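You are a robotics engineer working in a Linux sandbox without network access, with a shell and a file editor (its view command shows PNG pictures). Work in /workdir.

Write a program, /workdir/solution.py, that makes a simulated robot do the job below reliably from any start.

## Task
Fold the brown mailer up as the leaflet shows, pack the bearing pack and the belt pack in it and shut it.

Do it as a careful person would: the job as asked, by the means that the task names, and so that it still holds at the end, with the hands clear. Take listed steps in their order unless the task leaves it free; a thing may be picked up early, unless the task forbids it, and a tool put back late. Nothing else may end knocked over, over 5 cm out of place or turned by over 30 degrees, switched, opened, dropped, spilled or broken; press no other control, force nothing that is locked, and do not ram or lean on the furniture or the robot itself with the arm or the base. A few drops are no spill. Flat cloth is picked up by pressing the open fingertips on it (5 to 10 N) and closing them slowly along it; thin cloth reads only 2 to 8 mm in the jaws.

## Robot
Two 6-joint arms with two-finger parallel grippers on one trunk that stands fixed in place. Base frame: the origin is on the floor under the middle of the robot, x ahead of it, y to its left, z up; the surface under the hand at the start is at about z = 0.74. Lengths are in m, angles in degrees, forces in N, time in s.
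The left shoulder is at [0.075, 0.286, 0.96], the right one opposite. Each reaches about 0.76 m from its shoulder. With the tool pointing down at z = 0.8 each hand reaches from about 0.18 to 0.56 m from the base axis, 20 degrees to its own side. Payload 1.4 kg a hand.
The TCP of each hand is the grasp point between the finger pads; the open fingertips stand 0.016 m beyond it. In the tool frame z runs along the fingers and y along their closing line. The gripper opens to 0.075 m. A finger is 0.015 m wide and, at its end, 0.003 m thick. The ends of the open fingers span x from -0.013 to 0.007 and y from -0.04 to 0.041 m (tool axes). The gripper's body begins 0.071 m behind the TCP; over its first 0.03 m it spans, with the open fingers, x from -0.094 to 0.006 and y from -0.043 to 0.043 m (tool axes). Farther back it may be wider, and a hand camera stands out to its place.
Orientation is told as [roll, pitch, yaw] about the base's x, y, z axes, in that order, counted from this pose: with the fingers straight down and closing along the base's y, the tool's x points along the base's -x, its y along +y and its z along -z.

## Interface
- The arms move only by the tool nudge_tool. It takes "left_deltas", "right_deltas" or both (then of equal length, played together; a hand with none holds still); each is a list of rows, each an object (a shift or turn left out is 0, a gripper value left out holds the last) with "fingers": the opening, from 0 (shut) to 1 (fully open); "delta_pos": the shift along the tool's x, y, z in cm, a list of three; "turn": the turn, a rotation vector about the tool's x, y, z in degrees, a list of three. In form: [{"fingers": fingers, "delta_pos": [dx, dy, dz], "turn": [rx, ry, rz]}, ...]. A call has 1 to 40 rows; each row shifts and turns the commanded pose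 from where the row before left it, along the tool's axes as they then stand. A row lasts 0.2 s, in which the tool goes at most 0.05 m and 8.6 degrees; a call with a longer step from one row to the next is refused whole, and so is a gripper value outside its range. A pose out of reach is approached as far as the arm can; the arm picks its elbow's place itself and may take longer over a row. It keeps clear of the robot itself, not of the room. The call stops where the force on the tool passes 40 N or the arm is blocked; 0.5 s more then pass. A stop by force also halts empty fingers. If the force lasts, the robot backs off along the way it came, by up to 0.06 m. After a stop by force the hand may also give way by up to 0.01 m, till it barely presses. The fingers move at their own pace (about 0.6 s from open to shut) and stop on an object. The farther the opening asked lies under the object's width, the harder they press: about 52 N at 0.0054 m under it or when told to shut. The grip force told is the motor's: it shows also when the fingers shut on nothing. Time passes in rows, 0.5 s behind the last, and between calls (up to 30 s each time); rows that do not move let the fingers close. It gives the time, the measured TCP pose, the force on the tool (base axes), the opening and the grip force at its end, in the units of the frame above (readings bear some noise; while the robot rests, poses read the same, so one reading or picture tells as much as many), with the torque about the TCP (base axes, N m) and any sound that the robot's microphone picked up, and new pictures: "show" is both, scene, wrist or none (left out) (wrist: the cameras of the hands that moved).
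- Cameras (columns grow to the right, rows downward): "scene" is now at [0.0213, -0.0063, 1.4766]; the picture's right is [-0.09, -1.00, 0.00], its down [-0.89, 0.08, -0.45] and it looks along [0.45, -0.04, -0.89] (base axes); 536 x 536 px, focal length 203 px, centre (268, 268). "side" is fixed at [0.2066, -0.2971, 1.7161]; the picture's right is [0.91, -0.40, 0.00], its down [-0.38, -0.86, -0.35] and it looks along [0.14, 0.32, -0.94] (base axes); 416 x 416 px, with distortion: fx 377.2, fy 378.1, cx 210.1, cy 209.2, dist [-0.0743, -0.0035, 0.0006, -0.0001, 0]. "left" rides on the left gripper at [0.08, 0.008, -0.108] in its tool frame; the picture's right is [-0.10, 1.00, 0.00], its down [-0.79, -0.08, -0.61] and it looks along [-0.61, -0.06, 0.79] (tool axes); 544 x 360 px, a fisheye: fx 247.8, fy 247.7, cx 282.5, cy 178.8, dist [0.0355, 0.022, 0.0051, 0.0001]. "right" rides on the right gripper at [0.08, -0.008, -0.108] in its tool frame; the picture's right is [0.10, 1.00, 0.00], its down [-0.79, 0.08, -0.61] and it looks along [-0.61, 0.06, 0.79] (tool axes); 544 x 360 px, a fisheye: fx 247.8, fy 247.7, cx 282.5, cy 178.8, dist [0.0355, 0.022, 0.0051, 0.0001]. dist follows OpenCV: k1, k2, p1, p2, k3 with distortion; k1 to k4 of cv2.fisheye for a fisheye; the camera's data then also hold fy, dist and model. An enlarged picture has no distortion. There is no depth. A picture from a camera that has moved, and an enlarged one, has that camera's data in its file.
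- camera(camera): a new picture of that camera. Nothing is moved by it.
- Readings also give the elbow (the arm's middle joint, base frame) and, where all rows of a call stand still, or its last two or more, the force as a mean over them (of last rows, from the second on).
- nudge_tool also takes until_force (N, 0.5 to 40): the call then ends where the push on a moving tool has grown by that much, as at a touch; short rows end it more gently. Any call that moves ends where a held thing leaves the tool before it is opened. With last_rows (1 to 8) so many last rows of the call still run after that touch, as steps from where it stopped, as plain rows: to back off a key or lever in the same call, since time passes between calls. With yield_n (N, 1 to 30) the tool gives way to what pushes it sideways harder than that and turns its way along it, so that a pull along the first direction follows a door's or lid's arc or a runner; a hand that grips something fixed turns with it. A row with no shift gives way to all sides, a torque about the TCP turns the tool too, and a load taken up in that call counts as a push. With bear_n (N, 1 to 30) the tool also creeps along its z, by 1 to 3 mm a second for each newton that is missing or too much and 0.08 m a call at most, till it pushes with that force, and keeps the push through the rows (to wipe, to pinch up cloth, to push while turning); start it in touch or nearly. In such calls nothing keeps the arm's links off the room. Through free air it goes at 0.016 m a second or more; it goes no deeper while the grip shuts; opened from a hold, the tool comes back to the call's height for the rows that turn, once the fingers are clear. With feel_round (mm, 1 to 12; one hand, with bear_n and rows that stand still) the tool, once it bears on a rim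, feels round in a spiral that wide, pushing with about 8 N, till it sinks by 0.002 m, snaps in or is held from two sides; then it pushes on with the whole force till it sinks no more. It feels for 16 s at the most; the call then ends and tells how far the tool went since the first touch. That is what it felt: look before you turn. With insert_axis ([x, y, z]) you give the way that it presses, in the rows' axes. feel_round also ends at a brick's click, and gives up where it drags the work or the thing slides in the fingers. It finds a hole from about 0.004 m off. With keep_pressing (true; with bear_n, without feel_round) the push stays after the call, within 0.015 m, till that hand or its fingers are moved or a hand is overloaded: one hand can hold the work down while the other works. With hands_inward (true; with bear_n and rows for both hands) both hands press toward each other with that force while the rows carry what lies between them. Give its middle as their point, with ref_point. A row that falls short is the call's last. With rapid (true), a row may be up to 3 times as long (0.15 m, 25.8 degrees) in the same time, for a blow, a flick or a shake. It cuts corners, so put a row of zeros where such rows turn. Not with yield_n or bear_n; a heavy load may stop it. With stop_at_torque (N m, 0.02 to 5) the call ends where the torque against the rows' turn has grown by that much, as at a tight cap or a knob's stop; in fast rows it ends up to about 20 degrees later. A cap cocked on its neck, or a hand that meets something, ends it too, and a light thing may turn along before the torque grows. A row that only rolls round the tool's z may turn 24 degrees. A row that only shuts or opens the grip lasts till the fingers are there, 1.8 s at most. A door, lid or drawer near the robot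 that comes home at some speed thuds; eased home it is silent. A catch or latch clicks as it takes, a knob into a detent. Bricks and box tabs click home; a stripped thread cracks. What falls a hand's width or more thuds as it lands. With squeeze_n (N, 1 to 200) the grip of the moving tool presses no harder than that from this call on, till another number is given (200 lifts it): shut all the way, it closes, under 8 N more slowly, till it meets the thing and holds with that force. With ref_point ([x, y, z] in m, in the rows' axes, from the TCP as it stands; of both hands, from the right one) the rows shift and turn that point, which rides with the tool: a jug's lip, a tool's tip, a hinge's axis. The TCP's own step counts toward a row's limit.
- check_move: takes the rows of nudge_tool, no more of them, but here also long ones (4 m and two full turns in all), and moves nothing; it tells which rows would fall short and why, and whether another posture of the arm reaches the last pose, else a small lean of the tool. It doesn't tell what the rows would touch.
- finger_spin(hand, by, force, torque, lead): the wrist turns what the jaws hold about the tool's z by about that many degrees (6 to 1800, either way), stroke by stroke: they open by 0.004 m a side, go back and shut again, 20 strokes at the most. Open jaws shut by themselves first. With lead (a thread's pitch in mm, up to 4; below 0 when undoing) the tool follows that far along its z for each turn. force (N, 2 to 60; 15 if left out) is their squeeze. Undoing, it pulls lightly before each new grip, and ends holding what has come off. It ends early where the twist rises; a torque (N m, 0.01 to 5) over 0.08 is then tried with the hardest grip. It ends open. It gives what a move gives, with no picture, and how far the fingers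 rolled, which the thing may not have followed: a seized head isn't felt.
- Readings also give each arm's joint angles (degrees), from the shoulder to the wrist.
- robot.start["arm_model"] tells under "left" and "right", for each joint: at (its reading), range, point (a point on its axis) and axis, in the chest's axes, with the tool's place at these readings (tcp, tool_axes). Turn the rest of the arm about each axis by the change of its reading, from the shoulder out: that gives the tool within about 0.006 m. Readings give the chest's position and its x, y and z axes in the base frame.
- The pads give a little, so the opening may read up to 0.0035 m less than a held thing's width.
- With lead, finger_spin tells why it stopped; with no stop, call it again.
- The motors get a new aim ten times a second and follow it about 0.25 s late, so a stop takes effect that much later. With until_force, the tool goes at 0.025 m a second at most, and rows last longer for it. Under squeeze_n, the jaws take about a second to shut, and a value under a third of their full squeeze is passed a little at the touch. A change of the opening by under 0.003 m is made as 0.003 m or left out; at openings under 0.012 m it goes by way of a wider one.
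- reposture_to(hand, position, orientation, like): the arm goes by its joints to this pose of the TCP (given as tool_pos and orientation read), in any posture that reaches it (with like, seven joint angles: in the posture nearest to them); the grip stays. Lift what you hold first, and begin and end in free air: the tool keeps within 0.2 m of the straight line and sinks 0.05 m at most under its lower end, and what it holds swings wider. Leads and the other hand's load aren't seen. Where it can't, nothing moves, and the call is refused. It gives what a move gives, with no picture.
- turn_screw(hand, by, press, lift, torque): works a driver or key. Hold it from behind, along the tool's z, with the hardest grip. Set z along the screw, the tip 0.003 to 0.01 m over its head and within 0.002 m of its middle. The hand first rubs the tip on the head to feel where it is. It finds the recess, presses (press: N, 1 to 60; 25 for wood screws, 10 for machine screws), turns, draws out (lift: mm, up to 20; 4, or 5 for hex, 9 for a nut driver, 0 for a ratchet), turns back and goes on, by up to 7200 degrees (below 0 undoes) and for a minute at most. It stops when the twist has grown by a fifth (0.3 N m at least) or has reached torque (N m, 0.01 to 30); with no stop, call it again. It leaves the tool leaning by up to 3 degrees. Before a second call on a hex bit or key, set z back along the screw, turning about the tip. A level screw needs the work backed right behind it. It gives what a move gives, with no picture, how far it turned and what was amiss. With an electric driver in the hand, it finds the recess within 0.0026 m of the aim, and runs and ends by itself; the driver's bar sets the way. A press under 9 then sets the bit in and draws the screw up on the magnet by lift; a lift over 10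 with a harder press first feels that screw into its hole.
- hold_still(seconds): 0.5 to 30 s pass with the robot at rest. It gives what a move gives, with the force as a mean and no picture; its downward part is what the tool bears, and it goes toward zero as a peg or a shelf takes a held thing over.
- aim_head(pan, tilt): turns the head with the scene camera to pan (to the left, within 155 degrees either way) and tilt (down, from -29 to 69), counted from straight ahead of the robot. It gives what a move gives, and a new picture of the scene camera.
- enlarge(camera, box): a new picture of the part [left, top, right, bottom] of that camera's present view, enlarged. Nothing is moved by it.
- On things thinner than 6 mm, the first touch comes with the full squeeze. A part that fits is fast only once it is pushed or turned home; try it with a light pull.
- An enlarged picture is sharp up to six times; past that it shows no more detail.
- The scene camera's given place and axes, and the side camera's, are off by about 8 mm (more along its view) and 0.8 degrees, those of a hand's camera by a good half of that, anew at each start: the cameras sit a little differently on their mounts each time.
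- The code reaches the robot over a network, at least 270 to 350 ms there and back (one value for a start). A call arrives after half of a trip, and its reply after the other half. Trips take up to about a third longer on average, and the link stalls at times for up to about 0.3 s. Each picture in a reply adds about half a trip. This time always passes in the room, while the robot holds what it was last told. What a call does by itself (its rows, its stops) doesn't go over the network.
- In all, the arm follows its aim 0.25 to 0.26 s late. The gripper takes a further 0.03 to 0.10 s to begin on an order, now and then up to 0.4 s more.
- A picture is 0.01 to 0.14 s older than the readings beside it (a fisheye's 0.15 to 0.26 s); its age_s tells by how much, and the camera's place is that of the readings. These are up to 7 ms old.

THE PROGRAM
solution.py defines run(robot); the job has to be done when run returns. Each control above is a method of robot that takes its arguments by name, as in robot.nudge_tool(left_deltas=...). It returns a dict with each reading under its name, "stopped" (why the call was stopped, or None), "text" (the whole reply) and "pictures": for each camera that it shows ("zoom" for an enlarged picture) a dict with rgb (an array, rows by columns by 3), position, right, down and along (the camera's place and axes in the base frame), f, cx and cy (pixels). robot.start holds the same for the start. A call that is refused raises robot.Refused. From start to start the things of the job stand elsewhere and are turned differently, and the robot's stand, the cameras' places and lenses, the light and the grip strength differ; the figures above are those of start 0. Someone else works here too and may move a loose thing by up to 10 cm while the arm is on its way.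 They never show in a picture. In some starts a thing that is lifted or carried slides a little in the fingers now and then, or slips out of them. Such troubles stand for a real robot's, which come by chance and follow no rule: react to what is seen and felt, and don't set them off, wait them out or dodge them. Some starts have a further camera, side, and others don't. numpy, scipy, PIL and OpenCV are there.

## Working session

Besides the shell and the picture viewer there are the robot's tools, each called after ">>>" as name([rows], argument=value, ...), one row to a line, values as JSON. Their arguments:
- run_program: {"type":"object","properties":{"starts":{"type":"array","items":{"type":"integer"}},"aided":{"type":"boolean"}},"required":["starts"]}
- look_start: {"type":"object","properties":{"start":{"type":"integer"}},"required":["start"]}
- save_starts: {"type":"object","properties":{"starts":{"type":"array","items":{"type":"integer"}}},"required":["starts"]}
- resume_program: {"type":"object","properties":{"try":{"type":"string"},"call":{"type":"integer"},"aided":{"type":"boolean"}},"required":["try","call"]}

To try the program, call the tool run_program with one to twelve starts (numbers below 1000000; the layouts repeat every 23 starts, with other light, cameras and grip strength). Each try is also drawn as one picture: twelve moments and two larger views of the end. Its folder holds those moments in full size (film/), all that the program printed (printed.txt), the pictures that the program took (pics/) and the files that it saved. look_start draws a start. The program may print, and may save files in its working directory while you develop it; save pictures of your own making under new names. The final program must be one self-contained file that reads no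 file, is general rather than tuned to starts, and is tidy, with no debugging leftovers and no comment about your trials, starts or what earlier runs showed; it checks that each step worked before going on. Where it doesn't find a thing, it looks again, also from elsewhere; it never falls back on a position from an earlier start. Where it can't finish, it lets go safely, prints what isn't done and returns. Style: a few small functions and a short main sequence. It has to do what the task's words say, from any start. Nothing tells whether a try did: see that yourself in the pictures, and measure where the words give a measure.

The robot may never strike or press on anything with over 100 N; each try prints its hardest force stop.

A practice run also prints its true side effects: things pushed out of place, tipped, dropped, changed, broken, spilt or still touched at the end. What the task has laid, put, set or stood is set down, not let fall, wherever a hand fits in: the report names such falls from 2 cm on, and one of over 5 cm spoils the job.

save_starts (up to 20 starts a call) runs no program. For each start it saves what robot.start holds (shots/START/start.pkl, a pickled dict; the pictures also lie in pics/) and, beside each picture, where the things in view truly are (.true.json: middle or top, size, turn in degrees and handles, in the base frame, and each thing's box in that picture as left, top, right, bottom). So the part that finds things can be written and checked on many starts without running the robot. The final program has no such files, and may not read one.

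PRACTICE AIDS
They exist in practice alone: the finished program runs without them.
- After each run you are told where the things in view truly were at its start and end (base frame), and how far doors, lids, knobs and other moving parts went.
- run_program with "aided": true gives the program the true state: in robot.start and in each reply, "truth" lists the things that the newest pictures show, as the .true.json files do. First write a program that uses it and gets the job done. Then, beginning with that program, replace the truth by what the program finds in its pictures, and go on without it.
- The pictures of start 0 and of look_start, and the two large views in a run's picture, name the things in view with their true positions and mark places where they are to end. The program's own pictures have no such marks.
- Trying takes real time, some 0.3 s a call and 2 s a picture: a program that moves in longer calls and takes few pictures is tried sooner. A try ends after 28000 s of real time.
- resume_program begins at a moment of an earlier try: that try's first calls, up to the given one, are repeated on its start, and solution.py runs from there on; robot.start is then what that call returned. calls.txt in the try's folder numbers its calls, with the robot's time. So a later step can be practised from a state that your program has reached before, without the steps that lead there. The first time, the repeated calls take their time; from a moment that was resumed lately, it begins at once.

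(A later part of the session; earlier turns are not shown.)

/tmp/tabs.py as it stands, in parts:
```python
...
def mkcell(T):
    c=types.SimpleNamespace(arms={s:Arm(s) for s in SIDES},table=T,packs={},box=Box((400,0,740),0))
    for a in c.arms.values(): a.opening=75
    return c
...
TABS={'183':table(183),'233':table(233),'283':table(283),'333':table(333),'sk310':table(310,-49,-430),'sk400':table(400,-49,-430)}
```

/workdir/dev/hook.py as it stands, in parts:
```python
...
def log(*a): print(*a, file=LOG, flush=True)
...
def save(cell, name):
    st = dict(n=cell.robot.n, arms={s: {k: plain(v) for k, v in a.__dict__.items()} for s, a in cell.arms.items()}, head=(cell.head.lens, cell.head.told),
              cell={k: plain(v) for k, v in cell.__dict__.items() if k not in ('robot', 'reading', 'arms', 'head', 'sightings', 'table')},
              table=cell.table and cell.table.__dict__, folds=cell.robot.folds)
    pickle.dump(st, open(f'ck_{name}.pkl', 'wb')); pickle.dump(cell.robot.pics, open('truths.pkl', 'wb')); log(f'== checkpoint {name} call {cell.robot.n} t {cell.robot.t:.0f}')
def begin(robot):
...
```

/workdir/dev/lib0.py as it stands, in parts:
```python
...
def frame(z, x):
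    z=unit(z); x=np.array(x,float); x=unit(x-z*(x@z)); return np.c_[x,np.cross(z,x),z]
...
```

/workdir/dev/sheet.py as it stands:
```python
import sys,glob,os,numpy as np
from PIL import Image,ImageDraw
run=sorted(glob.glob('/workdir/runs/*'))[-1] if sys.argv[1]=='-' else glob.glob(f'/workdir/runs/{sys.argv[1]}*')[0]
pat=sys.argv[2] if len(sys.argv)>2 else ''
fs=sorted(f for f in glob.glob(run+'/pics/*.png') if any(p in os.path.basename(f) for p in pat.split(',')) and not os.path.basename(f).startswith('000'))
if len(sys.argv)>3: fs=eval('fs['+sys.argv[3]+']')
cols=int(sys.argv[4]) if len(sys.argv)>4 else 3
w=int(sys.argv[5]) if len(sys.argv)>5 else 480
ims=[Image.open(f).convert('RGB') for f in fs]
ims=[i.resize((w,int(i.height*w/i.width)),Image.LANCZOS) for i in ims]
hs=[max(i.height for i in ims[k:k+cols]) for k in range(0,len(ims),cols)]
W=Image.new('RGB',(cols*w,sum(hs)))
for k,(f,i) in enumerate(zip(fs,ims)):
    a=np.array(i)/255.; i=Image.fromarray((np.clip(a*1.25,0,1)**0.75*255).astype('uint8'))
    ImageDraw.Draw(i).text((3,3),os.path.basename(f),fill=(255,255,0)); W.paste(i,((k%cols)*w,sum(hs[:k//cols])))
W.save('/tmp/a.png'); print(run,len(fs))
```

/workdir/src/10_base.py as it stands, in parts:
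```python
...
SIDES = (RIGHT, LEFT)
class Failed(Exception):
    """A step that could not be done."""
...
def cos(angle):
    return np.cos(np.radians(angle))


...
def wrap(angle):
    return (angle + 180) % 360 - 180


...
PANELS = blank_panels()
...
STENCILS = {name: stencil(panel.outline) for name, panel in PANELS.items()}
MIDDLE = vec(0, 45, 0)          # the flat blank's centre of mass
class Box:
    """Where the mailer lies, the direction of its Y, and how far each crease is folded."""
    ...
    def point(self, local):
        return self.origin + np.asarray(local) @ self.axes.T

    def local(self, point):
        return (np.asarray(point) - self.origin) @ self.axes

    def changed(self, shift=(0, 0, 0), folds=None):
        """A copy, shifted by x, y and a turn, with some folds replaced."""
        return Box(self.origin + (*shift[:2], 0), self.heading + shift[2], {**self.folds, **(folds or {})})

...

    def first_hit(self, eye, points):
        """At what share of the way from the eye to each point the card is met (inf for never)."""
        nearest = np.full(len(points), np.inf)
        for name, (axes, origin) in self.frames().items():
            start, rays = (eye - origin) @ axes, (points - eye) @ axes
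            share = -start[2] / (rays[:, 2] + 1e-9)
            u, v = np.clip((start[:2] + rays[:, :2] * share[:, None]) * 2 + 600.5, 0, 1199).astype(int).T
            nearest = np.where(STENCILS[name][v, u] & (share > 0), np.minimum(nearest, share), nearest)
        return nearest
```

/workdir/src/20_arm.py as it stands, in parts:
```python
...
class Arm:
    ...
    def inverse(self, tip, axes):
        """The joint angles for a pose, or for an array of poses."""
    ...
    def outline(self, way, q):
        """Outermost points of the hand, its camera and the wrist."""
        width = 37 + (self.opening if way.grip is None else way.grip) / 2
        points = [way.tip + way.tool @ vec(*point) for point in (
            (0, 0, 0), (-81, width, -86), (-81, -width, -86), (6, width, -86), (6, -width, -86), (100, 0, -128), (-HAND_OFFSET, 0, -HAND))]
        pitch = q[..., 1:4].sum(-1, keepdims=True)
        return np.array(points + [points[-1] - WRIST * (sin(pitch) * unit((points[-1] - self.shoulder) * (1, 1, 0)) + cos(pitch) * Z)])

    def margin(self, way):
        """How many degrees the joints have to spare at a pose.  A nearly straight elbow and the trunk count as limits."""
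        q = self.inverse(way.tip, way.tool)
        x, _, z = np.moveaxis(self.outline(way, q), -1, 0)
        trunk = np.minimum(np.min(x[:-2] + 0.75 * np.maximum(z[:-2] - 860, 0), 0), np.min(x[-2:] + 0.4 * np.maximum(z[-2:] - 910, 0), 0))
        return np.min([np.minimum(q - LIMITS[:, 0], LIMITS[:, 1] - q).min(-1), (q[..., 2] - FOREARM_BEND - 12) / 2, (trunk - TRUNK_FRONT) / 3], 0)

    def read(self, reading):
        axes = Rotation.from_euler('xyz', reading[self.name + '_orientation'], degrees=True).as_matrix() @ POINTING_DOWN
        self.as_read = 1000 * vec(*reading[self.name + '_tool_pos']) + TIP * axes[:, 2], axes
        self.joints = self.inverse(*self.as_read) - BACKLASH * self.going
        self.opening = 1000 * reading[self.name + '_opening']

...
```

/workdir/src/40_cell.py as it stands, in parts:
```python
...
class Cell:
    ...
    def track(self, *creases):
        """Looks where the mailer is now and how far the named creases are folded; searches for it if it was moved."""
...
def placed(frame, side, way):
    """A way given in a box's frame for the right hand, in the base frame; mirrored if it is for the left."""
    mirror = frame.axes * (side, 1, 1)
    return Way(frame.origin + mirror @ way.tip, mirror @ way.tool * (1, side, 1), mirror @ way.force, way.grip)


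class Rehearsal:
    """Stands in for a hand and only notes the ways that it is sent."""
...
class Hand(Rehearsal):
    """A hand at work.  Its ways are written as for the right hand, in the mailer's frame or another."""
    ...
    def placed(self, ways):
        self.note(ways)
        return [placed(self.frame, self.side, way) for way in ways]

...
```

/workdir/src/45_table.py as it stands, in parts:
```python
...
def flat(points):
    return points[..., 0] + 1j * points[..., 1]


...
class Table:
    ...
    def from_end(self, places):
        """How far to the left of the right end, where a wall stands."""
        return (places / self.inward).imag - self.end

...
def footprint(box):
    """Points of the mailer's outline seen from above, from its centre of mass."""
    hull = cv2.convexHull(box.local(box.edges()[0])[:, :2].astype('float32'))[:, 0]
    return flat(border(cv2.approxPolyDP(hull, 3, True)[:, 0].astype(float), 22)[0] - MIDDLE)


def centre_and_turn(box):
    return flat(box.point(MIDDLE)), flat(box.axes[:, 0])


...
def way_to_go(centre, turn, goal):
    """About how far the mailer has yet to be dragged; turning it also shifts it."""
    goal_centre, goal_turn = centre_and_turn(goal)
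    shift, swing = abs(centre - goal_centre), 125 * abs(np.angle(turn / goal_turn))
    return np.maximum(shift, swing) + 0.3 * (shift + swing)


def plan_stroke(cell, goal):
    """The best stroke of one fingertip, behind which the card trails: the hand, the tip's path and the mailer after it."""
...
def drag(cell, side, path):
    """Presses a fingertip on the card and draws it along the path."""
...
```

```bash
cd /workdir; cat src/45_table.py src/47_plan.py src/50_setup.py src/60_fold.py; cat dev/hook.py dev/mk.py dev/l.sh dev/x.py; cat /tmp/tabs.py /tmp/ld.py
```

```text
# ---------------------------------------------------------------- the table, and dragging the mailer about on it
# Places on the table are complex numbers here.

def flat(points):
    return points[..., 0] + 1j * points[..., 1]


def raised(place, height):
    return vec(place.real, place.imag, height)


class Table:
    """The table's front edge and right end, and the room on it."""

    def __init__(self, views, box):
        green = np.any([is_table(*from_above(view, box.origin[2])) for view in views], 0).astype('uint8')
        _, labels, stats, _ = cv2.connectedComponentsWithStats(cv2.morphologyEx(green, cv2.MORPH_OPEN, np.ones((5, 5))))
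        top = labels == 1 + stats[1:, cv2.CC_STAT_AREA].argmax()
        hull = flat(cv2.convexHull(GRID[top].astype('float32'))[:, 0].astype(float))
        sides = np.roll(hull, -1) - hull
        inward = 1j * sides / abs(sides)
        front = (abs(sides) * ((hull / inward).real > 0)).argmax()
        self.inward, self.edge = inward[front], (hull[front] / inward[front]).real - CELL / 2
        self.end = np.percentile((flat(GRID[top]) / self.inward).imag, 0.3)
        under_card = np.isfinite(box.first_hit(box.origin + 1e5 * Z, np.c_[GRID.reshape(-1, 2), np.zeros(top.size)]))
        self.free = top | (self.depth(flat(GRID)) < 8) | (cv2.dilate(under_card.reshape(top.shape).astype('uint8'), np.ones((7, 7))) > 0)
        self.clear(0, 0)

    def depth(self, places):
        """How far behind the front edge."""
        return (places / self.inward).real - self.edge

    def from_end(self, places):
        """How far to the left of the right end, where a wall stands."""
        return (places / self.inward).imag - self.end

    def clear(self, place, radius):
        self.free |= abs(flat(GRID) - place) < radius
        outside, inside = (cv2.distanceTransform(mask.astype('uint8'), cv2.DIST_L2, 5) for mask in (self.free, ~self.free))
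        self.distances = CELL * (outside - inside)

    def room(self, places, height=0):
        """How far it is to the nearest thing that is not to be moved; such things are low, or lean away."""
        index = [np.clip(((part - first) / CELL + 0.5).astype(int), 0, size - 1)
                 for part, first, size in zip((places.real, places.imag), GRID[0, 0], GRID.shape)]
        return np.minimum(self.distances[tuple(index)] + 0.25 * height, self.from_end(places))


GYRATION, DRAG_FORCE, CARD_FRICTION = 150, 6, 0.35
DRAG_SPOTS = np.array([complex(x, y) for x in range(-180, 181, 30) for y in range(-30, 31, 30) if abs(x) != 90] +
                      [complex(x, y) for x in range(-60, 61, 30) for y in (-85, 80, 125, 155, 185)])


def footprint(box):
    """Points of the mailer's outline seen from above, from its centre of mass."""
    hull = cv2.convexHull(box.local(box.edges()[0])[:, :2].astype('float32'))[:, 0]
    return flat(border(cv2.approxPolyDP(hull, 3, True)[:, 0].astype(float), 22)[0] - MIDDLE)


def centre_and_turn(box):
    return flat(box.point(MIDDLE)), flat(box.axes[:, 0])


def room_for(cell, places):
    return np.min([cell.table.room(places)] + [abs(places - flat(pack.origin)) - 40 for pack in cell.packs.values()], 0)


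def way_to_go(centre, turn, goal):
    """About how far the mailer has yet to be dragged; turning it also shifts it."""
    goal_centre, goal_turn = centre_and_turn(goal)
    shift, swing = abs(centre - goal_centre), 125 * abs(np.angle(turn / goal_turn))
    return np.maximum(shift, swing) + 0.3 * (shift + swing)


def plan_stroke(cell, goal):
    """The best stroke of one fingertip, behind which the card trails: the hand, the tip's path and the mailer after it."""
    table, box = cell.table, cell.box
    centre, turn = centre_and_turn(box)
    spots = DRAG_SPOTS[(DRAG_SPOTS.imag < 40) | (box.folds.get('back', 0) < 5)]
    lever = (spots - flat(MIDDLE))[:, None, None]
    pull, length = np.exp(1j * np.radians(np.arange(0, 360, 15)))[:, None], np.r_[0:40:5, 40:320:10]
    rate = (pull * lever.conj()).imag / (abs(lever) ** 2 + GYRATION ** 2) + 1e-9
    turns = turn * np.exp(1j * rate * length)
    centres = centre + (pull - 1j * rate * lever) * (turns - turn) / (1j * rate)
    tips = centres + turns * lever
    rooms = np.min([room_for(cell, centres + turns * point) for point in footprint(box)], 0)
    safe = ((rooms >= min(14, rooms[0, 0, 0] - 3)) & (table.depth(centres) > min(60, table.depth(centre) - 3))
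            & (table.depth(tips) > 12) & (table.from_end(tips) > 90) & (tips.real > 205))
    costs = []
    for side in SIDES:
        reach = tips - flat(cell.arms[side].shoulder)
        fine = safe & (abs(reach) > 220) & (abs(reach) < 620) & (table.room(tips + 60 * reach / abs(reach)) > 25)
        costs.append(np.where(np.cumprod(fine, -1), way_to_go(centres, turns, goal) + 0.03 * length + 0.01 * abs(reach), np.inf))
    hand, spot, way, end = np.unravel_index(np.argmin(costs), np.shape(costs))
    if end == 0:
        raise Failed('there is no room to move the mailer')
    after = box.changed((0, 0, np.degrees(np.angle(turns[spot, way, end] / turn))))
    after.origin += raised(centres[spot, way, end] - flat(after.point(MIDDLE)), 0)
    return SIDES[hand], tips[spot, way, :end + 1], after


def reaching(arm, point, force=NO_FORCE):
    """A way to a point with the sail away from the shoulder, leaning back as far as the distance needs."""
    reach = (point - arm.shoulder)[:2]
    return Way(point, spin((bearing(*reach) - 90) * Z) @ tool(0, np.interp(np.linalg.norm(reach), (430, 630), (0, 38))), force, SHUT)


def drag(cell, side, path):
    """Presses a fingertip on the card and draws it along the path."""
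    arm = cell.arms[side]
    points = [raised(place, cell.box.origin[2] + CARD) for place in path]
    cell.fly({side: [reaching(arm, points[0] + 45 * Z)]})
    cell.move(side, *[reaching(arm, points[0] + height * Z, -force * Z) for height, force in ((10, 0), (0, 0), (0, 0), (0, DRAG_FORCE))], pace=12)
    offset = (arm.pose()[0] - points[0]) * (1, 1, 0)
    cell.move(side, *[reaching(arm, b + offset, DRAG_FORCE * (CARD_FRICTION * unit(b - a) - Z)) for a, b in zip(points, points[1:])],
              reaching(arm, points[-1] + offset, DRAG_FORCE * (CARD_FRICTION * unit(points[-1] - points[-2]) - Z)),
              reaching(arm, points[-1] + offset), reaching(arm, points[-1] + offset + 45 * Z), pace=15)
    cell.park(side)


def place_mailer(cell, goal, tolerance):
    for _ in range(16):
        if way_to_go(*centre_and_turn(cell.box), goal) < tolerance:
            return
        side, path, after = plan_stroke(cell, goal)
        drag(cell, side, path)
        cell.box = after
        cell.track()
    raise Failed('the mailer could not be brought to its place')


def rehearse(job, side):
    """Some of the ways that a job sends the hands, with that hand at work and the other as its helper."""
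    hands = Rehearsal(side), Rehearsal(-side)
    job(*hands)
    return [(hand.side, way) for hand in hands for way in hand.ways[::-max(1, len(hand.ways) // 12)]]


def comfort(cell, origins, axes, ways):
    """For an array of places of the mailer, how much the hands have to spare on their ways, in degrees or 3 mm."""
    frames, worst = namedtuple('Frames', 'origin axes')(origins, axes), np.full(len(origins), np.inf)
    for side, way in ways:
        arm, way = cell.arms[side], placed(frames, side, way)
        points = arm.outline(way, arm.inverse(way.tip, way.tool))
        room = np.minimum(cell.table.room(flat(points), points[..., 2] - origins[:, 2]).min(0), cell.table.from_end(flat(points[-2:])).min(0) - 65)
        worst = np.min([worst, arm.margin(way), room / 3], 0)
    return worst


# ---------------------------------------------------------------- getting ready

def find_blank(cell):
    """Finds the flat blank from the head, turning the head to other directions if need be."""
    for pan in (None, -10, -50, 30):
        if pan is not None:
            cell.head = View(cell.robot.aim_head(pan=pan, tilt=62)['pictures']['scene'])
        share, box = search_mailer(cell.overview(), Box((400, 0, 740), 0))
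        if share > 0.5:
            view = cell.look(box.point(MIDDLE), 270)
            sighting = sight_blank(view, box)
            if sighting:
                cell.sightings.append((box, view, *sighting))
                return recalibrate(cell)
    raise Failed('the flat mailer was not found')


def recalibrate(cell):
    last = cell.sightings[-1][0]
    cell.head_errors, cell.box = adjust(cell.sightings, cell.arms, cell.head_errors, 740)
    cell.sightings = [(cell.box if box is last else box, *rest) for box, *rest in cell.sightings]
    for arm in cell.arms.values():
        arm.aim = Way(*arm.pose())


LOOKOUTS = [((50, -50, 140), tool(0, 0, 0)), ((110, -20, 120), tool(10, 0, 35)), ((70, 10, 110), tool(90, 35, 0)),
            ((50, -70, 120), tool(55, 0, -15)), ((30, -70, 130), tool(-5, 30, 0))]


def calibrate(cell, side, lookouts):
    """Looks at the blank from the hand in several postures and fits the arm's errors.  Returns the views."""
    arm, views = cell.arms[side], []
    toward = (cell.box.point(MIDDLE) - arm.shoulder) * (1, 1, 0)
    spot = arm.shoulder + unit(toward) * np.clip(np.linalg.norm(toward) - 30, 360, 450)
    frame = Box((*spot[:2], cell.box.origin[2]), bearing(*toward[:2]) - 40 * side)
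    for point, axes in lookouts:
        Hand(cell, side, frame).fly(Way(vec(*point), axes, grip=OPEN))
        views.append(cell.look_from_hand(side))
        sighting = sight_blank(views[-1], cell.box)
        if sighting:
            cell.sightings.append((cell.box, views[-1], *sighting))
            if sum(view.arm is arm for _, view, *_ in cell.sightings) == 1:
                recalibrate(cell)
    cell.park(side)
    recalibrate(cell)
    return views


def get_ready(cell):
    for side in SIDES:
        cell.repose(side)
    find_blank(cell)
    views = calibrate(cell, RIGHT, LOOKOUTS) + calibrate(cell, LEFT, LOOKOUTS)
    views = [view.correct(view.arm.errors) for view in views] + [cell.overview()]
    cell.table = Table(views, cell.box)
    for name, pack in PACKS.items():
        found = next(filter(None, (sight_pack(view, pack, cell.box.origin[2]) for view in views)), None)
        if found:
            cell.packs[name] = found
            cell.table.clear(flat(found.origin), 70)


# ---------------------------------------------------------------- folding

HOLD = 15


def swung(hinge, outward, radius, angle, offset=0):
    """A point of a panel that lay along `outward` from its hinge and has risen by the angle, `offset` off its inner face."""
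    return hinge + radius * (cos(angle) * outward + sin(angle) * Z) + offset * (cos(angle) * Z - sin(angle) * outward)


def with_pad(point, axes, outward, force=NO_FORCE, grip=OPEN):
    """The way that puts the pad of the open hand's outer finger at a point."""
    return Way(point - grip / 2 * axes[:, 1] * np.sign(axes[:, 1] @ outward), axes, force, grip)


def lift_edge(hand, hinge, outward, radius, axes, top):
    """Catches a flat panel's edge on a finger pad and leads it up along its arc.  The pad keeps pressing toward the hinge."""
    def on_edge(angle, push, lift):
        return with_pad(swung(hinge, outward, radius, angle), axes, outward, swung(0, outward, -push, angle, lift), 40)

    hand.press(with_pad(hinge + (radius + 9) * outward, axes, outward, grip=40).tip, axes, 3, 40)
    hand.move(*[on_edge(0, push, lift) for push, lift in ((1.5, -3), (3, -3), (4, -3), (4, -2), (4, -1), (4, 0))])
    hand.move(*[on_edge(angle, np.interp(angle, (15, 50), (4, 1)), min(0.8, angle / 16)) for angle in np.r_[1:15:2, 15:top + 1:5]])
    hand.move(*[on_edge(angle, 0, 0) for angle in np.linspace(top, top / 2, 4)])


def lift_lid_by_its_edge(hand, holder):
    holder.press(vec(0, 15, 5), tool(90, 35), HOLD, 50)
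    lift_edge(hand, vec(10, 52.5, 1.5), Y, 212, tool(90, 15, 8), 70)
    hand.leave()
    holder.leave()


def lift_lid_by_rocking(hand, holder):
    """Rocks the blank over the table's edge, gets a finger under the tuck flap and bends the back wall up."""
    def under(angle, out=0):
        return with_pad(swung(vec(48 + out, 52.5, 1.5), Y, 186, angle), spin(max(angle - 20, 0) / 2 * X) @ tool(0, 20, 70), X)

    brink = vec(30, -55, 5)
    hand.fly(under(12, 90))
    holder.press(brink, spin(18 * X) @ tool(90, 30), 5, OPEN)
    hand.move(under(12))
    holder.move(Way(brink, tool(90, 30), -8 * Z), Way(brink, tool(90, 30), -HOLD * Z))
    hand.move(*[under(angle) for angle in (*range(18, 79, 6), *range(72, 23, -6))], under(24, 90))
    hand.park()
    holder.leave()


BEFORE_FRONT_WALL = [Way(vec(22, -124, height), tool(90, 35, -18), grip=SHUT) for height in (90, 14)]


def behind_front_wall(angle, force=0):
    return Way(swung(vec(22, -52.5, 1.5), -Y, 44, angle, np.interp(angle, (20, 60), (-10, -5))),
               tool(90, 35, np.interp(angle, (25, 130), (-42, 0))), swung(0, -Y, 0, angle, force), SHUT)


def lift_front_wall(hand, holder):
    """Rocks the blank onto its half raised back wall, gets a finger under the front wall and bends it up."""
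    def straddling(rock, force):
        return Way(vec(25, 52.5, 3) + spin(rock * X) @ vec(0, -12, 7), spin((10 + rock) * X) @ tool(90, 25), -force * Z, OPEN)

    hand.fly(*BEFORE_FRONT_WALL)
    holder.press(*straddling(0, 0)[:2], 2, OPEN)
    holder.move(straddling(-22, 2))
    hand.move(behind_front_wall(20))
    holder.move(straddling(0, 4), straddling(5, 8), straddling(5, HOLD))
    hand.move(*[behind_front_wall(angle, 3) for angle in range(20, 66, 5)])
    hand.move(*[behind_front_wall(angle) for angle in (55, 45, 35, 25)], *BEFORE_FRONT_WALL[::-1])
    hand.park()
    holder.leave()


def fold_back_wall(hand, holder, start=24, over=158):
    def behind(angle, out=0):
        radius, gap = np.interp(angle, (90, 140), (172, 95)), np.interp(angle, (30, 110), (20, 7))
        return Way(swung(vec(55 + out, 52.5, 1.5), Y, radius, angle, -gap), tool(0, np.interp(angle, (20, 70, 130), (30, 15, 5)), 45), grip=SHUT)

    holder.press(vec(165, 0, 5), tool(90, 40), HOLD, 50)
    hand.fly(behind(start, 110))
    hand.move(*[behind(angle) for angle in np.linspace(start, over, 18)])
    hand.move(*[behind(angle) for angle in np.linspace(over, 70, 9)], behind(70, 110))
    hand.park()
    holder.leave()


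def fold_front_wall(hand, holder, start=20, over=158):
    holder.press(vec(10, 22, 5), tool(90, 45, -8), HOLD, SHUT)
    hand.fly(*BEFORE_FRONT_WALL)
    hand.move(behind_front_wall(start),
              *[behind_front_wall(angle, np.interp(angle, (start, start + 20, 150), (0, 3, 5))) for angle in np.linspace(start, over, 18)])
    hand.move(*[behind_front_wall(angle) for angle in np.linspace(over, 70, 7)])
    hand.leave()
    holder.leave()
# ================================================================ dev harness
import pickle, base64, time
np.set_printoptions(precision=1, suppress=True, linewidth=220)
LOG = open('log.txt', 'w')
def log(*a): print(*a, file=LOG, flush=True)
SHORT = {'front wall': 'front', 'back wall': 'back', 'tuck flap': 'tuck', 'lid': 'lid'}
for _s, _n in ((1, 'right'), (-1, 'left')):
    SHORT.update({f'{_n} {a}': (b, _s) for a, b in (('front ear', 'front ear'), ('back ear', 'back ear'), ('lid wing', 'wing'), ('outer wall', 'outer'), ('wall top', 'rim'), ('inner wall', 'inner'))})
def nm(k): return k if isinstance(k, str) else k[0].replace(' ear', 'E') + 'RL'[k[1] < 0]
class Spy:
    def __init__(s, robot, n=0): s.r = robot; s.start = robot.start; s.Refused = robot.Refused; s.n = n; s.folds = {}; s.things = {}; s.cell = None; s.t = 0; s.pics = []
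    def __getattr__(s, k):
        def call(**kw):
            r = getattr(s.r, k)(**kw); s.n += 1; s.t = r.get('t', s.t)
            ex = [l for l in r['text'].split('\n') if re.search('sound|short|heard|click|thud|slip|left the', l)]
            if ex or r['stopped']: log('  !!', s.n, r['stopped'], ex)
            t = r.get('truth')
            if t and r.get('pictures'):
                now = {}
                for e in (t['things'] if isinstance(t, dict) else t):
                    n = e['name'].replace('brown mailer ', ''); s.things[n] = e
                    if n in SHORT: now[SHORT[n]] = e['now']
                s.folds.update(now); m = s.things.get('brown mailer')
                if m: log(f'  [{s.n}] TRUE', m['centre'], m['yaw'] + 90, 'tilt', m['tilt'], ' '.join(f'{nm(k)}={v:.0f}' for k, v in now.items() if abs(v) > 2))
                s.pics.append((s.n, dict(s.folds), now, copy.deepcopy({k: v for k, v in s.things.items() if k not in SHORT})))
            return r
        return call
_play = Cell.play
def play(self, steps, **kw):
    _play(self, steps, **kw)
    if VERBOSE:
        for side in steps:
            a = self.arms[side]; b = self.box or Box((0, 0, 740), 90); t = a.pose()[0]
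            log(f'{self.robot.n} {self.robot.t:.0f}s {a.name[0]} aim', b.local(a.aim.tip).round(0), 'err', (t - a.aim.tip) @ b.axes, 'F', (vec(*self.reading[a.name + '_force']) @ b.axes).round(0), f'o {a.opening:.1f}')
Cell.play = play
VERBOSE = True
def plain(o):
    if isinstance(o, Way): return ('Way', tuple(o))
    if isinstance(o, Box): return ('Box', o.origin, o.heading, o.folds)
    if isinstance(o, dict): return ('dict', {k: plain(v) for k, v in o.items()})
    return ('raw', o)
def unplain(o): return Way(*o[1]) if o[0] == 'Way' else Box(*o[1:]) if o[0] == 'Box' else {k: unplain(v) for k, v in o[1].items()} if o[0] == 'dict' else o[1]
def save(cell, name):
    st = dict(n=cell.robot.n, arms={s: {k: plain(v) for k, v in a.__dict__.items()} for s, a in cell.arms.items()}, head=(cell.head.lens, cell.head.told),
              cell={k: plain(v) for k, v in cell.__dict__.items() if k not in ('robot', 'reading', 'arms', 'head', 'sightings', 'table')},
              table=cell.table and cell.table.__dict__, folds=cell.robot.folds)
    pickle.dump(st, open(f'ck_{name}.pkl', 'wb')); pickle.dump(cell.robot.pics, open('truths.pkl', 'wb')); log(f'== checkpoint {name} call {cell.robot.n} t {cell.robot.t:.0f}')
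def begin(robot):
    if STATE is None: return Cell(Spy(robot))
    import zlib
    st = pickle.loads(zlib.decompress(base64.b64decode(STATE))); cell = Cell.__new__(Cell); cell.robot = Spy(robot, st['n']); cell.robot.folds = st['folds']; cell.reading = robot.start; cell.sightings = []
    cell.arms = {s: Arm(s) for s in SIDES}
    for s in SIDES: cell.arms[s].__dict__.update({k: unplain(v) for k, v in st['arms'][s].items()})
    cell.__dict__.update({k: unplain(v) for k, v in st['cell'].items()})
    cell.head = View.__new__(View); cell.head.lens, cell.head.told = st['head']; cell.head.arm = None
    cell.table = None
    if st['table']: cell.table = Table.__new__(Table); cell.table.__dict__.update(st['table'])
    return cell
def shot(cell, at=(0, 20, 40), r=230): return cell.look(cell.box.point(at), r)
_track = Cell.track
def track(self, *names):
    _track(self, *names); b = self.box
    log('  seen', b.origin, f'{b.heading:.1f}', ' '.join(f'{nm(k)}={v:.0f}' for k, v in b.folds.items()))
Cell.track = track
"""python3 dev/mk.py experiment.py [RUN checkpoint] -> solution.py (dev build)"""
import sys,glob,base64,zlib,pickle
src=''.join(open(f).read() for f in sorted(glob.glob('/workdir/src/*.py')))
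state='None'
if len(sys.argv)>2:
    run=glob.glob(f'/workdir/runs/{sys.argv[2]}*')[-1]; raw=open(f'{run}/ck_{sys.argv[3]}.pkl','rb').read()
    state=repr(base64.b64encode(zlib.compress(raw)).decode()); print('resume',run.split('/')[-1],'call',pickle.loads(raw)['n'])
out=src+open('/workdir/dev/hook.py').read()+f'\nSTATE = {state}\n'+open('/workdir/dev/common.py').read()+open(sys.argv[1]).read()
compile(out,'solution.py','exec'); open('/workdir/solution.py','w').write(out)
if len(sys.argv)>2:
    import os,types,traceback; os.chdir('/tmp'); g={}; exec(compile(out,'solution.py','exec'),g)
    worst=[99,None]; said=[]
    def play(self,steps,**kw):
        for s,st in steps.items():
            a=self.arms[s]
            for w in st:
                m=a.margin(w)
                if m<worst[0]: worst[:]=m,(a.name,self.box.local(w.tip).round())
            a.aim=st[-1]; a.joints=a.solve(a.aim)
            g_=[w.grip for w in st if w.grip is not None]
            if g_: a.opening=g_[-1]
    def check(self,side,ways):
        for w in ways:
            m=self.arms[side].margin(w)
            if m<2 and not said.append(1) and len(said)<5: print('UNREACHABLE',self.arms[side].name,self.box.local(w.tip).round(),self.arms[side].solve(w).round(), 'line',[f.lineno for f in traceback.extract_stack() if f.filename=='solution.py'])
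    C=g['Cell']; C.play=play; C.check_reach=check; C.look=C.overview=C.track=C.look_from_hand=lambda *a,**k:None; g['place_mailer']=lambda c,goal,t:setattr(c,'box',Box_(goal.origin,goal.heading,c.box.folds)); Box_=g['Box']; g['save']=g['J']=lambda *a,**k:None; g['Arm'].learn_lag=lambda *a:None
    try: g['run'](types.SimpleNamespace(start={},Refused=Exception))
    except Exception: print('DRY:',traceback.format_exc()[-500:])
    print('dry run: worst margin',worst)
#!/bin/bash
# log of the newest run, and a sheet of its zoom pictures
d=$(ls -d /workdir/runs/* | tail -1); cat $d/log.txt | cut -c1-230; python3 /workdir/dev/sheet.py - "${1:-zoom}" "${2:-:}" "${3:-3}" "${4:-480}"
def run(robot):
    cell = begin(robot)
    for s in SIDES: cell.repose(s)
    robot.nudge_tool(right_deltas=[{'fingers': 0}] * 4)
    arm = cell.arms[RIGHT]; data = []; rng = np.random.default_rng(0)
    while len(data) < 90:
        axes = tool(90, rng.uniform(0, 60), rng.uniform(-55, 15)) if rng.random() < 0.6 else tool(rng.uniform(-20, 130), rng.uniform(-10, 50), rng.uniform(-30, 50))
        y, z = rng.uniform(-200, 60), 740 + rng.choice([5, 5, 50, 120])
        ways = [placed(Box((x, y, z), 0), RIGHT, Way(vec(0, 0, 0), axes)) for x in range(400, 150, -8)]
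        q = np.array([arm.solve(w) for w in ways]); lim = np.minimum(q - LIMITS[:, 0], LIMITS[:, 1] - q).min(1)
        if lim[:16].min() < 2: continue
        p, ax = arm.command; rows = []
        for w in ways:
            t = w.tip - TIP * w.tool[:, 2]
            rows.append({'delta_pos': list((t - p) @ ax / 10), 'turn': list(spin_of(ax.T @ w.tool))}); p, ax = t, w.tool
        text = robot.check_move(right_deltas=rows)['text']
        m = re.search(r'\(row (\d+): ([^;]*); short by ([\d.]+) m', text)
        data.append((y, z, ways[0].tool, m and (400 - 8 * (int(m.group(1)) - 1), m.group(2), float(m.group(3)))))
    pickle.dump(data, open('keep.pkl', 'wb'))
exec(open('/tmp/ld.py').read())
import types
def table(edge,ang=0,end=-431):
    T=Table.__new__(Table); T.inward=np.exp(1j*np.radians(ang)); T.edge=edge; T.end=end
    T.free=T.depth(flat(GRID))<400; T.clear(0,0); return T
def mkcell(T):
    c=types.SimpleNamespace(arms={s:Arm(s) for s in SIDES},table=T,packs={},box=Box((400,0,740),0))
    for a in c.arms.values(): a.opening=75
    return c
xs,ys,hs=np.arange(200,620,10),np.arange(-460,200,20),np.arange(-180,180,10)
P=np.array([(x,y,h) for x in xs for y in ys for h in hs],float)
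ORG=np.c_[P[:,:2],np.full(len(P),740.)]; AX=np.array([spin((h-90)*Z) for h in hs])[np.tile(np.arange(len(hs)),len(xs)*len(ys))]
def feas(c,jobs,folds={},extra=None,support=40):
    b=Box((0,0,740),0,folds); turn=flat(AX[:,:,0]); cen=flat(ORG)+turn*flat(MIDDLE)
    room=np.min([c.table.room(cen+turn*p) for p in footprint(b)],0)
    ok=(room>10)&(c.table.depth(cen)>support)
    if extra is not None: ok&=extra(c)
    out=np.full(len(P),-99.)
    out[ok]=np.min([np.max([comfort(c,ORG[ok],AX[ok],rehearse(j,s)) for s in ss],0) for j,ss in jobs],0)
    return out
def show(name,out):
    s=''
    for h in hs:
        m=np.where(P[:,2]==h,out,-99); i=m.argmax()
        if m[i]>=4: s+=f' {h}:{m[i]:.0f}({P[i,0]:.0f},{P[i,1]:.0f})'
    print(name,s if s else f'none, best {out.max():.0f} at {P[out.argmax()]}')
TABS={'183':table(183),'233':table(233),'283':table(283),'333':table(333),'sk310':table(310,-49,-430),'sk400':table(400,-49,-430)}
import os,pickle,time,glob,json,sys; os.chdir('/tmp')
for f in sorted(glob.glob('/workdir/src/*.py')): exec(compile(open(f).read(),f,'exec'))
np.set_printoptions(precision=1,suppress=True,linewidth=200)
def loadviews(f):
    out=[]
    for lens,eye,axes,r,b,l in pickle.load(open(f,'rb')):
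        v=View.__new__(View); v.lens,v.eye,v.axes=lens,eye,axes; v.red,v.blue,v.light=(x.astype('float32') for x in (r,b,l)); out.append(v)
    return out
```

```bash
cd /workdir; cat dev/common.py | head -60; ls runs | tail -12; ls start0/pics pics 2>/dev/null | head
```

```text
def J(cell, s):
    a = cell.arms[s]; p, ax = a.command
    log('     q-aim', a.joints - a.solve(a.aim), 'told-q', a.inverse(p + TIP * ax[:, 2], ax) - a.joints, 'lag', a.going * a.lag(a.joints))
024_start21
025_start21
026_start21
027_start21
028_start21
029_start21
030_start21
031_start0
032_start0
033_start21
034_start21
035_start0
pics:

start0/pics:
000_left.json
000_left.png
000_right.json
000_right.png
000_scene.json
000_scene.png
000_side.json
```

View /workdir/start0/pics/000_scene.png

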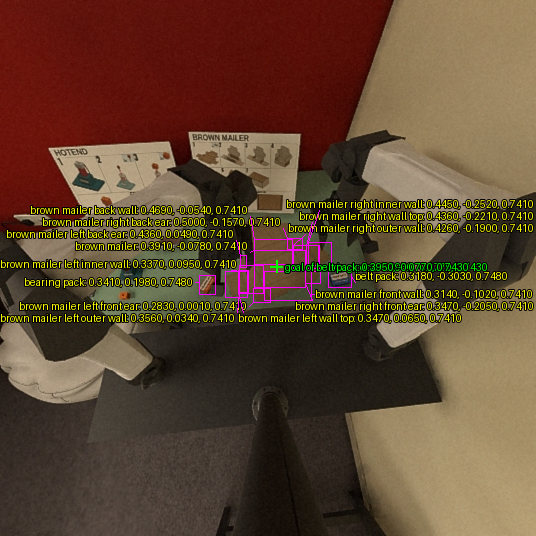

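```bash
cd /workdir; cat > src/47_plan.py <<'EOF'
# ---------------------------------------------------------------- choosing where to work

Method = namedtuple('Method', 'work side suits', defaults=(None,))
Frames = namedtuple('Frames', 'origin axes')
ENOUGH, AMPLE = 4, 8


def rehearse(method):
    """Some of the ways that a method sends the hand at work and its helper."""
    hands = Rehearsal(method.side), Rehearsal(-method.side)
    method.work(*hands)
    return [(hand.side, way) for hand in hands for way in hand.ways[::-max(1, len(hand.ways) // 16)] + hand.ways[:1]]


def comfort(cell, method, frames):
    """For each of some places of the mailer, how much the hands have to spare in a method, in degrees or 3 mm."""
    table = cell.table
    worst = method.suits(table, frames) if method.suits else np.full(len(frames.origin), 20.0)
    for side, way in rehearse(method):
        left = np.flatnonzero(worst > -10)
        arm, way = cell.arms[side], placed(Frames(frames.origin[left], frames.axes[left]), side, way)
        points = arm.outline(way, arm.inverse(way.tip, way.tool))
        room = np.minimum(table.room(flat(points), points[..., 2] - cell.box.origin[2]).min(0), table.from_end(flat(points[-2:])).min(0) - 65)
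        worst[left] = np.min([worst[left], arm.margin(way), room / 3], 0)
    return worst


def best_method(cell, methods):
    """The method that the hands can do best where the mailer lies now, and its comfort."""
    comforts = [comfort(cell, method, Frames(cell.box.origin[None], cell.box.axes[None]))[0] for method in methods]
    return methods[np.argmax(comforts)], max(comforts)


def best_place(cell, jobs):
    """A place for the mailer that serves the first job and many of the next, and is not far to go.  Also tells how many."""
    table, box = cell.table, cell.box
    depth, along, turn = (part.ravel() for part in np.meshgrid(np.arange(5, 330, 10), np.arange(100, 800, 20), np.arange(-180, 180, 10)))
    origins, turns = (table.edge + depth + 1j * (table.end + along)) * table.inward, table.inward * np.exp(1j * np.radians(turn - 90))
    centres = origins + turns * flat(box.middle())
    free = (np.min([table.room(centres + turns * point) for point in footprint(box)], 0) > 16) & (table.depth(centres) > 45)
    origins, turns, centres = origins[free], turns[free], centres[free]
    frames = Frames(np.c_[origins.real, origins.imag, np.full(len(turns), box.origin[2])],
                    Rotation.from_rotvec(np.angle(turns)[:, None] * Z).as_matrix())
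    distance = way_to_go(centres, turns, box)
    best, worst, left = (-np.inf, None, 0), np.full(len(turns), 14.0), np.arange(len(turns))
    for count, job in enumerate(jobs, 1):
        some = Frames(frames.origin[left], frames.axes[left])
        worst[left] = np.minimum(worst[left], np.max([comfort(cell, method, some) for method in job.methods], 0))
        left = left[worst[left] > (ENOUGH if count == 1 else AMPLE - 1)]
        if not len(left):
            break
        scores = 150 * count + 40 * worst[left] - distance[left]
        index = left[scores.argmax()]
        best = max(best, (scores.max(), index, count))
    if not best[2]:
        raise Failed('there is no place on the table where both hands reach the mailer')
    return Box(frames.origin[best[1]], np.degrees(np.angle(turns[best[1]])) + 90, box.folds), best[2]


def bring_within_reach(cell, jobs):
    """Moves the mailer, if need be, to where the first job can be done, and returns the method for it."""
    if best_method(cell, jobs[0].methods)[1] < ENOUGH:
        goal, count = best_place(cell, jobs)
        for stroke in range(20):
            least = np.minimum.accumulate([best_method(cell, job.methods)[1] for job in jobs[:count]])
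            if least[-1] > ENOUGH + 1 or least[0] > ENOUGH and (stroke > 8 or way_to_go(*centre_and_turn(cell.box), goal) < 20):
                break
            drag_toward(cell, goal)
        else:
            raise Failed('the mailer could not be brought to its place')
    return best_method(cell, jobs[0].methods)[0]


EOF
python3 - <<'EOF'
import re
p='/workdir/src/45_table.py'; s=open(p).read()
s=s[:s.index('def place_mailer')]+'''def drag_toward(cell, goal):
    side, path, after = plan_stroke(cell, goal)
    drag(cell, side, path)
    cell.box = after
    cell.track()


'''
s=s.replace("[0] - MIDDLE)","[0] - box.middle())").replace("flat(box.point(MIDDLE))","flat(box.point(box.middle()))").replace("(spots - flat(MIDDLE))","(spots - flat(box.middle()))").replace("flat(after.point(MIDDLE))","centre_and_turn(after)[0]")
open(p,'w').write(s)
p='/workdir/src/10_base.py'; s=open(p).read()
s=s.replace('''    def first_hit(''','''    def middle(self):
        """About where the centre of mass lies, in the box frame."""
        weight = sum(STENCILS[name].sum() for name in PANELS)
        return self.local(sum((origin + axes[:, :2] @ PANELS[name].outline.mean(0)) * STENCILS[name].sum() / weight
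                              for name, (axes, origin) in self.frames().items())) * (1, 1, 0)

    def first_hit(''')
open(p,'w').write(s)
EOF
cat > /tmp/t5.py <<'EOF'
exec(open('/tmp/tabs.py').read())
b=Box((0,0,740),0); print(b.middle(), Box((0,0,740),0,{'back':85,'front':85}).middle())
t=time.time(); b.middle(); print(time.time()-t)
for n,p in PANELS.items(): 
    m=cv2.moments(p.outline.astype('float32')); print(n,m['m00'],m['m10']/m['m00'],m['m01']/m['m00'],p.outline.mean(0))
EOF
python3 /tmp/t5.py
```

```text
[-0.  51.3  0. ] [-0.  18.6  0. ]
0.02971792221069336
floor 18521.99935913086 0.0 0.0 [0. 0.]
front 9614.5 -0.0 -80.84264652348016 [  0.  -94.9]
back 9860.0 0.0 81.5 [ 0.  81.5]
lid 15661.799530029297 0.0 161.34999847412104 [  0.  161.3]
tuck 7364.000442504883 0.0 237.72919002850006 [  0.  246.9]
('front ear', 1) 2313.7698735046433 107.59397991340435 -79.1761475500588 [112.6 -78.8]
('back ear', 1) 2313.7698735046433 107.59397991340435 79.1761475500588 [112.6  78.8]
('wing', 1) 3368.5949238586472 97.81106696869922 161.52635104033718 [ 99.4 144.8]
('outer', 1) 6216.700653076172 117.25 0.0 [117.2   0. ]
('rim', 1) 673.2003021240234 149.70000457763658 0.0 [149.7   0. ]
('inner', 1) 5366.599639892578 180.78392618671592 -0.0 [199.7   0. ]
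('front ear', -1) 2313.7698735046433 -107.59397991340435 -79.1761475500588 [-112.6  -78.8]
('back ear', -1) 2313.7698735046433 -107.59397991340435 79.1761475500588 [-112.6   78.8]
('wing', -1) 3368.5949238586472 -97.81106696869922 161.52635104033718 [-99.4 144.8]
('outer', -1) 6216.700653076172 -117.25 -0.0 [-117.2    0. ]
('rim', -1) 673.2003021240234 -149.70000457763658 -0.0 [-149.7    0. ]
('inner', -1) 5366.599639892578 -180.78392618671592 0.0 [-199.7    0. ]
```

```bash
cd /workdir; python3 - <<'EOF'
p='/workdir/src/10_base.py'; s=open(p).read()
a=s.index('    def middle(self)'); b=s.index('    def first_hit(')
s=s[:a]+'''    def middle(self):
        """About where the centre of mass lies, in the box frame."""
        return MIDDLE * (1 + 2 * cos(self.folds.get('back', 0))) / 3

'''+s[b:]
open(p,'w').write(s)
EOF
cat > src/80_jobs.py <<'EOF'
# ---------------------------------------------------------------- the job

Job = namedtuple('Job', 'name methods folds')


def either_hand(work, suits=None):
    return [Method(work, side, suits) for side in SIDES]


def over_the_edge(table, frames):
    """How well the mailer lies square to the table's edge, with its front crease over it."""
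    askew = abs(np.angle(flat(frames.axes[:, :, 1]) / table.inward, deg=True))
    return 13 - np.maximum(abs(table.depth(flat(frames.origin)) - 55), 1.5 * askew)


JOBS = [
    Job('lift the lid', either_hand(lift_lid_by_its_edge) + either_hand(lift_lid_by_rocking, over_the_edge), {'back': 32}),
    Job('lift the front wall', either_hand(lift_front_wall), {'front': 28}),
    Job('fold the back wall up', either_hand(fold_back_wall), {'back': 82}),
    Job('fold the front wall up', either_hand(fold_front_wall), {'front': 82}),
]


EOF
cat > /tmp/t5.py <<'EOF'
exec(open('/tmp/tabs.py').read())
for n,T in TABS.items():
    c=mkcell(T); c.box=Box((400,-80,740),10); i=0; s=n
    while i<len(JOBS):
        t=time.time()
        try: g,k=best_place(c,JOBS[i:])
        except Failed as e: s+=' FAIL'; i+=1; continue
        c.box=g; s+=f' | {g.origin[:2]} {wrap(g.heading):.0f} ({time.time()-t:.1f}s)'
        for j in JOBS[i:i+k]:
            m,cf=best_method(c,j.methods); s+=f' {m.work.__name__}:{m.side}:{cf:.0f}'; c.box.folds.update(j.folds)
        i+=k
    print(s)
EOF
python3 /tmp/t5.py
```

```text
183 | [288. -51.] 40 (1.1s) lift_lid_by_its_edge:-1:14 | [348.  89.] 50 (0.5s) lift_front_wall:1:14 | [328. 129.] 0 (0.7s) fold_back_wall:-1:7 | [388. 129.] 30 (1.0s) fold_front_wall:1:15
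233 | [338. -71.] -50 (1.1s) lift_lid_by_its_edge:1:15 lift_front_wall:-1:11 | [328. -11.] -10 (1.0s) fold_back_wall:-1:14 | [388. -11.] -30 (1.4s) fold_front_wall:-1:14
283 | [338. -71.] -50 (1.1s) lift_lid_by_its_edge:1:15 lift_front_wall:-1:11 | [328. -11.] -10 (1.2s) fold_back_wall:-1:15 | [388. -11.] -30 (1.3s) fold_front_wall:-1:14
333 | [388. -71.] 0 (0.9s) lift_lid_by_rocking:-1:13 | [448.   9.] 10 (1.0s) lift_front_wall:1:15 fold_back_wall:-1:18 fold_front_wall:1:15
sk310 | [ 289.7 -165.6] -39 (0.6s) lift_lid_by_its_edge:1:13 | [415.  -96.4] -19 (0.6s) lift_front_wall:-1:14 fold_back_wall:1:14 fold_front_wall:-1:14
sk400 FAIL | [ 430.8 -175.4] -9 (0.9s) lift_front_wall:-1:14 fold_back_wall:1:16 fold_front_wall:-1:13
```

```bash
cd /workdir; sed -i "s/g\['place_mailer'\]=lambda c,goal,t:/g['drag_toward']=lambda c,goal:/" dev/mk.py
cat >> dev/common.py <<'EOF'
_best_place = best_place
def best_place(cell, jobs):
    goal, count = _best_place(cell, jobs); log('  goal', goal.origin, f'{wrap(goal.heading):.0f}', count); return goal, count
_drag = drag
def drag(cell, side, path):
    global VERBOSE
    v, VERBOSE = VERBOSE, False; log('  drag', side, np.round(path[0]), np.round(path[-1])); _drag(cell, side, path); VERBOSE = v
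def do(cell, first, last=None):
    for i in range(first, (last or first) + 1):
        job = JOBS[i]; m = bring_within_reach(cell, JOBS[i:]); log('--', job.name, m.work.__name__, m.side, f'{best_method(cell, job.methods)[1]:.0f}')
        save(cell, f'pre{i}')
        m.work(Hand(cell, m.side), Hand(cell, -m.side))
        cell.box = cell.box.changed(folds=job.folds); cell.track(*cell.box.folds); save(cell, f'j{i}')
EOF
cat > dev/x.py <<'EOF'
def run(robot):
    cell = begin(robot)
    do(cell, 0, 1)
EOF
python3 dev/mk.py dev/x.py 032 cal
```

```text
resume 032_start0 call 27
dry run: worst margin [np.float64(13.332743595892396), ('right', array([ 22., -97.,   7.]))]
```

>>> resume_program(try="032_start0", call=27, aided=true)

```text
start 0: the program crashed; ended at 280 s after 100 calls; force stops 0; side effects: none; picture: runs/036_start0/film.png
truly, at the start (base frame, m): brown mailer middle [0.391, -0.078, 0.741], turned -73.0 degrees; bearing pack middle [0.341, 0.198, 0.748], turned -30.0 degrees; brown mailer inside top [0.395, -0.077, 0.743], turned -73.0 degrees; belt pack middle [0.318, -0.303, 0.748], turned -83.0 degrees; brown mailer right front ear middle [0.347, -0.205, 0.741], turned to -0.0 degrees (shut 90.0, open 0.0); brown mailer left front ear middle [0.283, 0.001, 0.741], turned to -0.0 degrees (shut 90.0, open 0.0); brown mailer left inner wall middle [0.337, 0.095, 0.741], turned to 0.0 degrees (shut 90.0, open 0.0); brown mailer left wall top middle [0.347, 0.065, 0.741], turned to 0.0 degrees (shut 90.0, open 0.0); brown mailer right outer wall middle [0.426, -0.19, 0.741], turned to -0.0 degrees (shut 90.0, open 0.0); brown mailer right wall top middle [0.436, -0.221, 0.741], turned to 0.0 degrees (shut 90.0, open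 0.0); brown mailer left outer wall middle [0.356, 0.034, 0.741], turned to -0.0 degrees (shut 90.0, open 0.0); brown mailer front wall middle [0.314, -0.102, 0.741], turned to 0.0 degrees (shut 90.0, open 0.0); brown mailer right inner wall middle [0.445, -0.252, 0.741], turned to 0.0 degrees (shut 90.0, open 0.0); brown mailer left back ear middle [0.436, 0.049, 0.741], turned to 0.0 degrees (shut 90.0, open 0.0); brown mailer right back ear middle [0.5, -0.157, 0.741], turned to 0.0 degrees (shut 90.0, open 0.0); brown mailer back wall middle [0.469, -0.054, 0.741], turned to -0.0 degrees (shut 90.0, open 0.0)
truly, at the end (base frame, m): brown mailer middle [0.315, -0.052, 0.742], turned -59.0 degrees; bearing pack middle [0.341, 0.198, 0.748], turned -30.0 degrees; brown mailer inside top [0.319, -0.05, 0.743], turned -59.0 degrees; belt pack middle [0.318, -0.303, 0.748], turned -83.0 degrees; brown mailer right front ear middle [0.301, -0.186, 0.742], turned to 0.0 degrees (shut 90.0, open 0.0); brown mailer left inner wall middle [0.223, 0.104, 0.742], turned to 0.2 degrees (shut 90.0, open 0.0); brown mailer right wall top middle [0.392, -0.181, 0.742], turned to -0.0 degrees (shut 90.0, open 0.0); brown mailer right inner wall middle [0.408, -0.208, 0.742], turned to 0.1 degrees (shut 90.0, open 0.0); brown mailer front wall middle [0.245, -0.094, 0.742], turned to -0.0 degrees (shut 90.0, open 0.0); brown mailer right outer wall middle [0.375, -0.153, 0.742], turned to 0.0 degrees (shut 90.0, open 0.0); silicone sock middle [0.323, 0.498, 0.75], turned -90.0 degrees; brown mailer left wall top middle [0.239, 0.077, 0.742], turned to -0.2 degrees (shut 90.0, open 0.0); brown mailer left back ear middle [0.329, 0.082, 0.742], turned to 0.1 degrees (shut 90.0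, open 0.0); brown mailer left outer wall middle [0.255, 0.049, 0.742], turned to 0.0 degrees (shut 90.0, open 0.0); brown mailer left lid wing middle [0.404, 0.115, 0.742], turned to 0.1 degrees (shut 90.0, open 0.0); brown mailer right back ear middle [0.439, -0.104, 0.742], turned to 0.0 degrees (shut 90.0, open 0.0)
truly, parts that move: brown mailer right front ear turns from 90 (shut) to 0 (open) degrees: -0 at the start, -0 to -0 on the way, 0 at the end; brown mailer left front ear turns from 90 (shut) to 0 (open) degrees: -0 at the start, -0 to 0.1 on the way, 0.1 at the end; brown mailer left inner wall turns from 90 (shut) to 0 (open) degrees: 0 at the start, 0 to 0.2 on the way, 0.2 at the end; brown mailer left wall top turns from 90 (shut) to 0 (open) degrees: 0 at the start, -0.2 to 0.6 on the way, -0.2 at the end; brown mailer right outer wall turns from 90 (shut) to 0 (open) degrees: -0 at the start, -0.1 to -0 on the way, 0 at the end; brown mailer right wall top turns from 90 (shut) to 0 (open) degrees: 0 at the start, 0 to 0.3 on the way, -0 at the end; brown mailer left outer wall turns from 90 (shut) to 0 (open) degrees: -0 at the start, -0 to -0 on the way, 0 at the end; brown mailer front wall turns from 90 (shut) to 0 (open) degrees: 0 at the start, 0 to 0.1 on the way, -0 at the end
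Traceback (most recent call last):
  File "solution.py", line 1150, in run
    do(cell, 0, 1)
    ~~^^^^^^^^^^^^
  File "solution.py", line 1144, in do
    job = JOBS[i]; m = bring_within_reach(cell, JOBS[i:]); log('--', job.name, m.work.__name__, m.side, f'{best_method(cell, job.methods)[1]:.0f}')
                       ~~~~~~~~~~~~~~~~~~^^^^^^^^^^^^^^^^
  File "solution.py", line 884, in bring_within_reach
    raise Failed('the mailer could not be brought to its place')
<run_path>.Failed: the mailer could not be brought to its place
```

```bash
cd /workdir; grep -v TRUE runs/036_start0/log.txt | cut -c1-150 | head -30; python3 dev/sheet.py - zoom 0:6 3 400
```

```text
  goal [317.5 -32.  740.3] 40 1
  drag -1 (386+41j) (277+51j)
  seen [323.4 -73.2 740.3] 24.3 
  drag -1 (467+58j) (433+94j)
  seen [306.  -58.4 740.3] 27.9 
  drag 1 (259-151j) (274-151j)
  seen [309.5 -58.5 740.3] 28.4 
  drag 1 (340-178j) (350-176j)
  seen [309.5 -58.6 740.3] 28.4 
  drag 1 (340-178j) (350-176j)
  seen [309.6 -58.6 740.3] 28.4 
  drag 1 (340-178j) (350-176j)
  seen [310.2 -58.3 740.3] 28.6 
  drag 1 (264-152j) (279-152j)
  seen [317.4 -57.2 740.3] 29.7 
  drag 1 (366-202j) (369-199j)
  seen [317.8 -56.9 740.3] 29.9 
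  drag -1 (254+114j) (249+115j)
  seen [317.4 -57.1 740.3] 29.9 
  drag 1 (366-202j) (370-199j)
  seen [317.6 -57.  740.3] 30.0 
  drag 1 (366-202j) (370-198j)
  seen [318.3 -56.6 740.3] 30.2 
  drag -1 (269+88j) (264+89j)
  seen [316.2 -56.6 740.3] 30.2 
  drag 1 (273-151j) (277-149j)
  seen [316.2 -56.6 740.3] 30.2 
  drag 1 (273-151j) (277-149j)
  seen [316.4 -56.4 740.3] 30.2 
  drag 1 (273-151j) (277-149j)
/workdir/runs/036_start0 6
```

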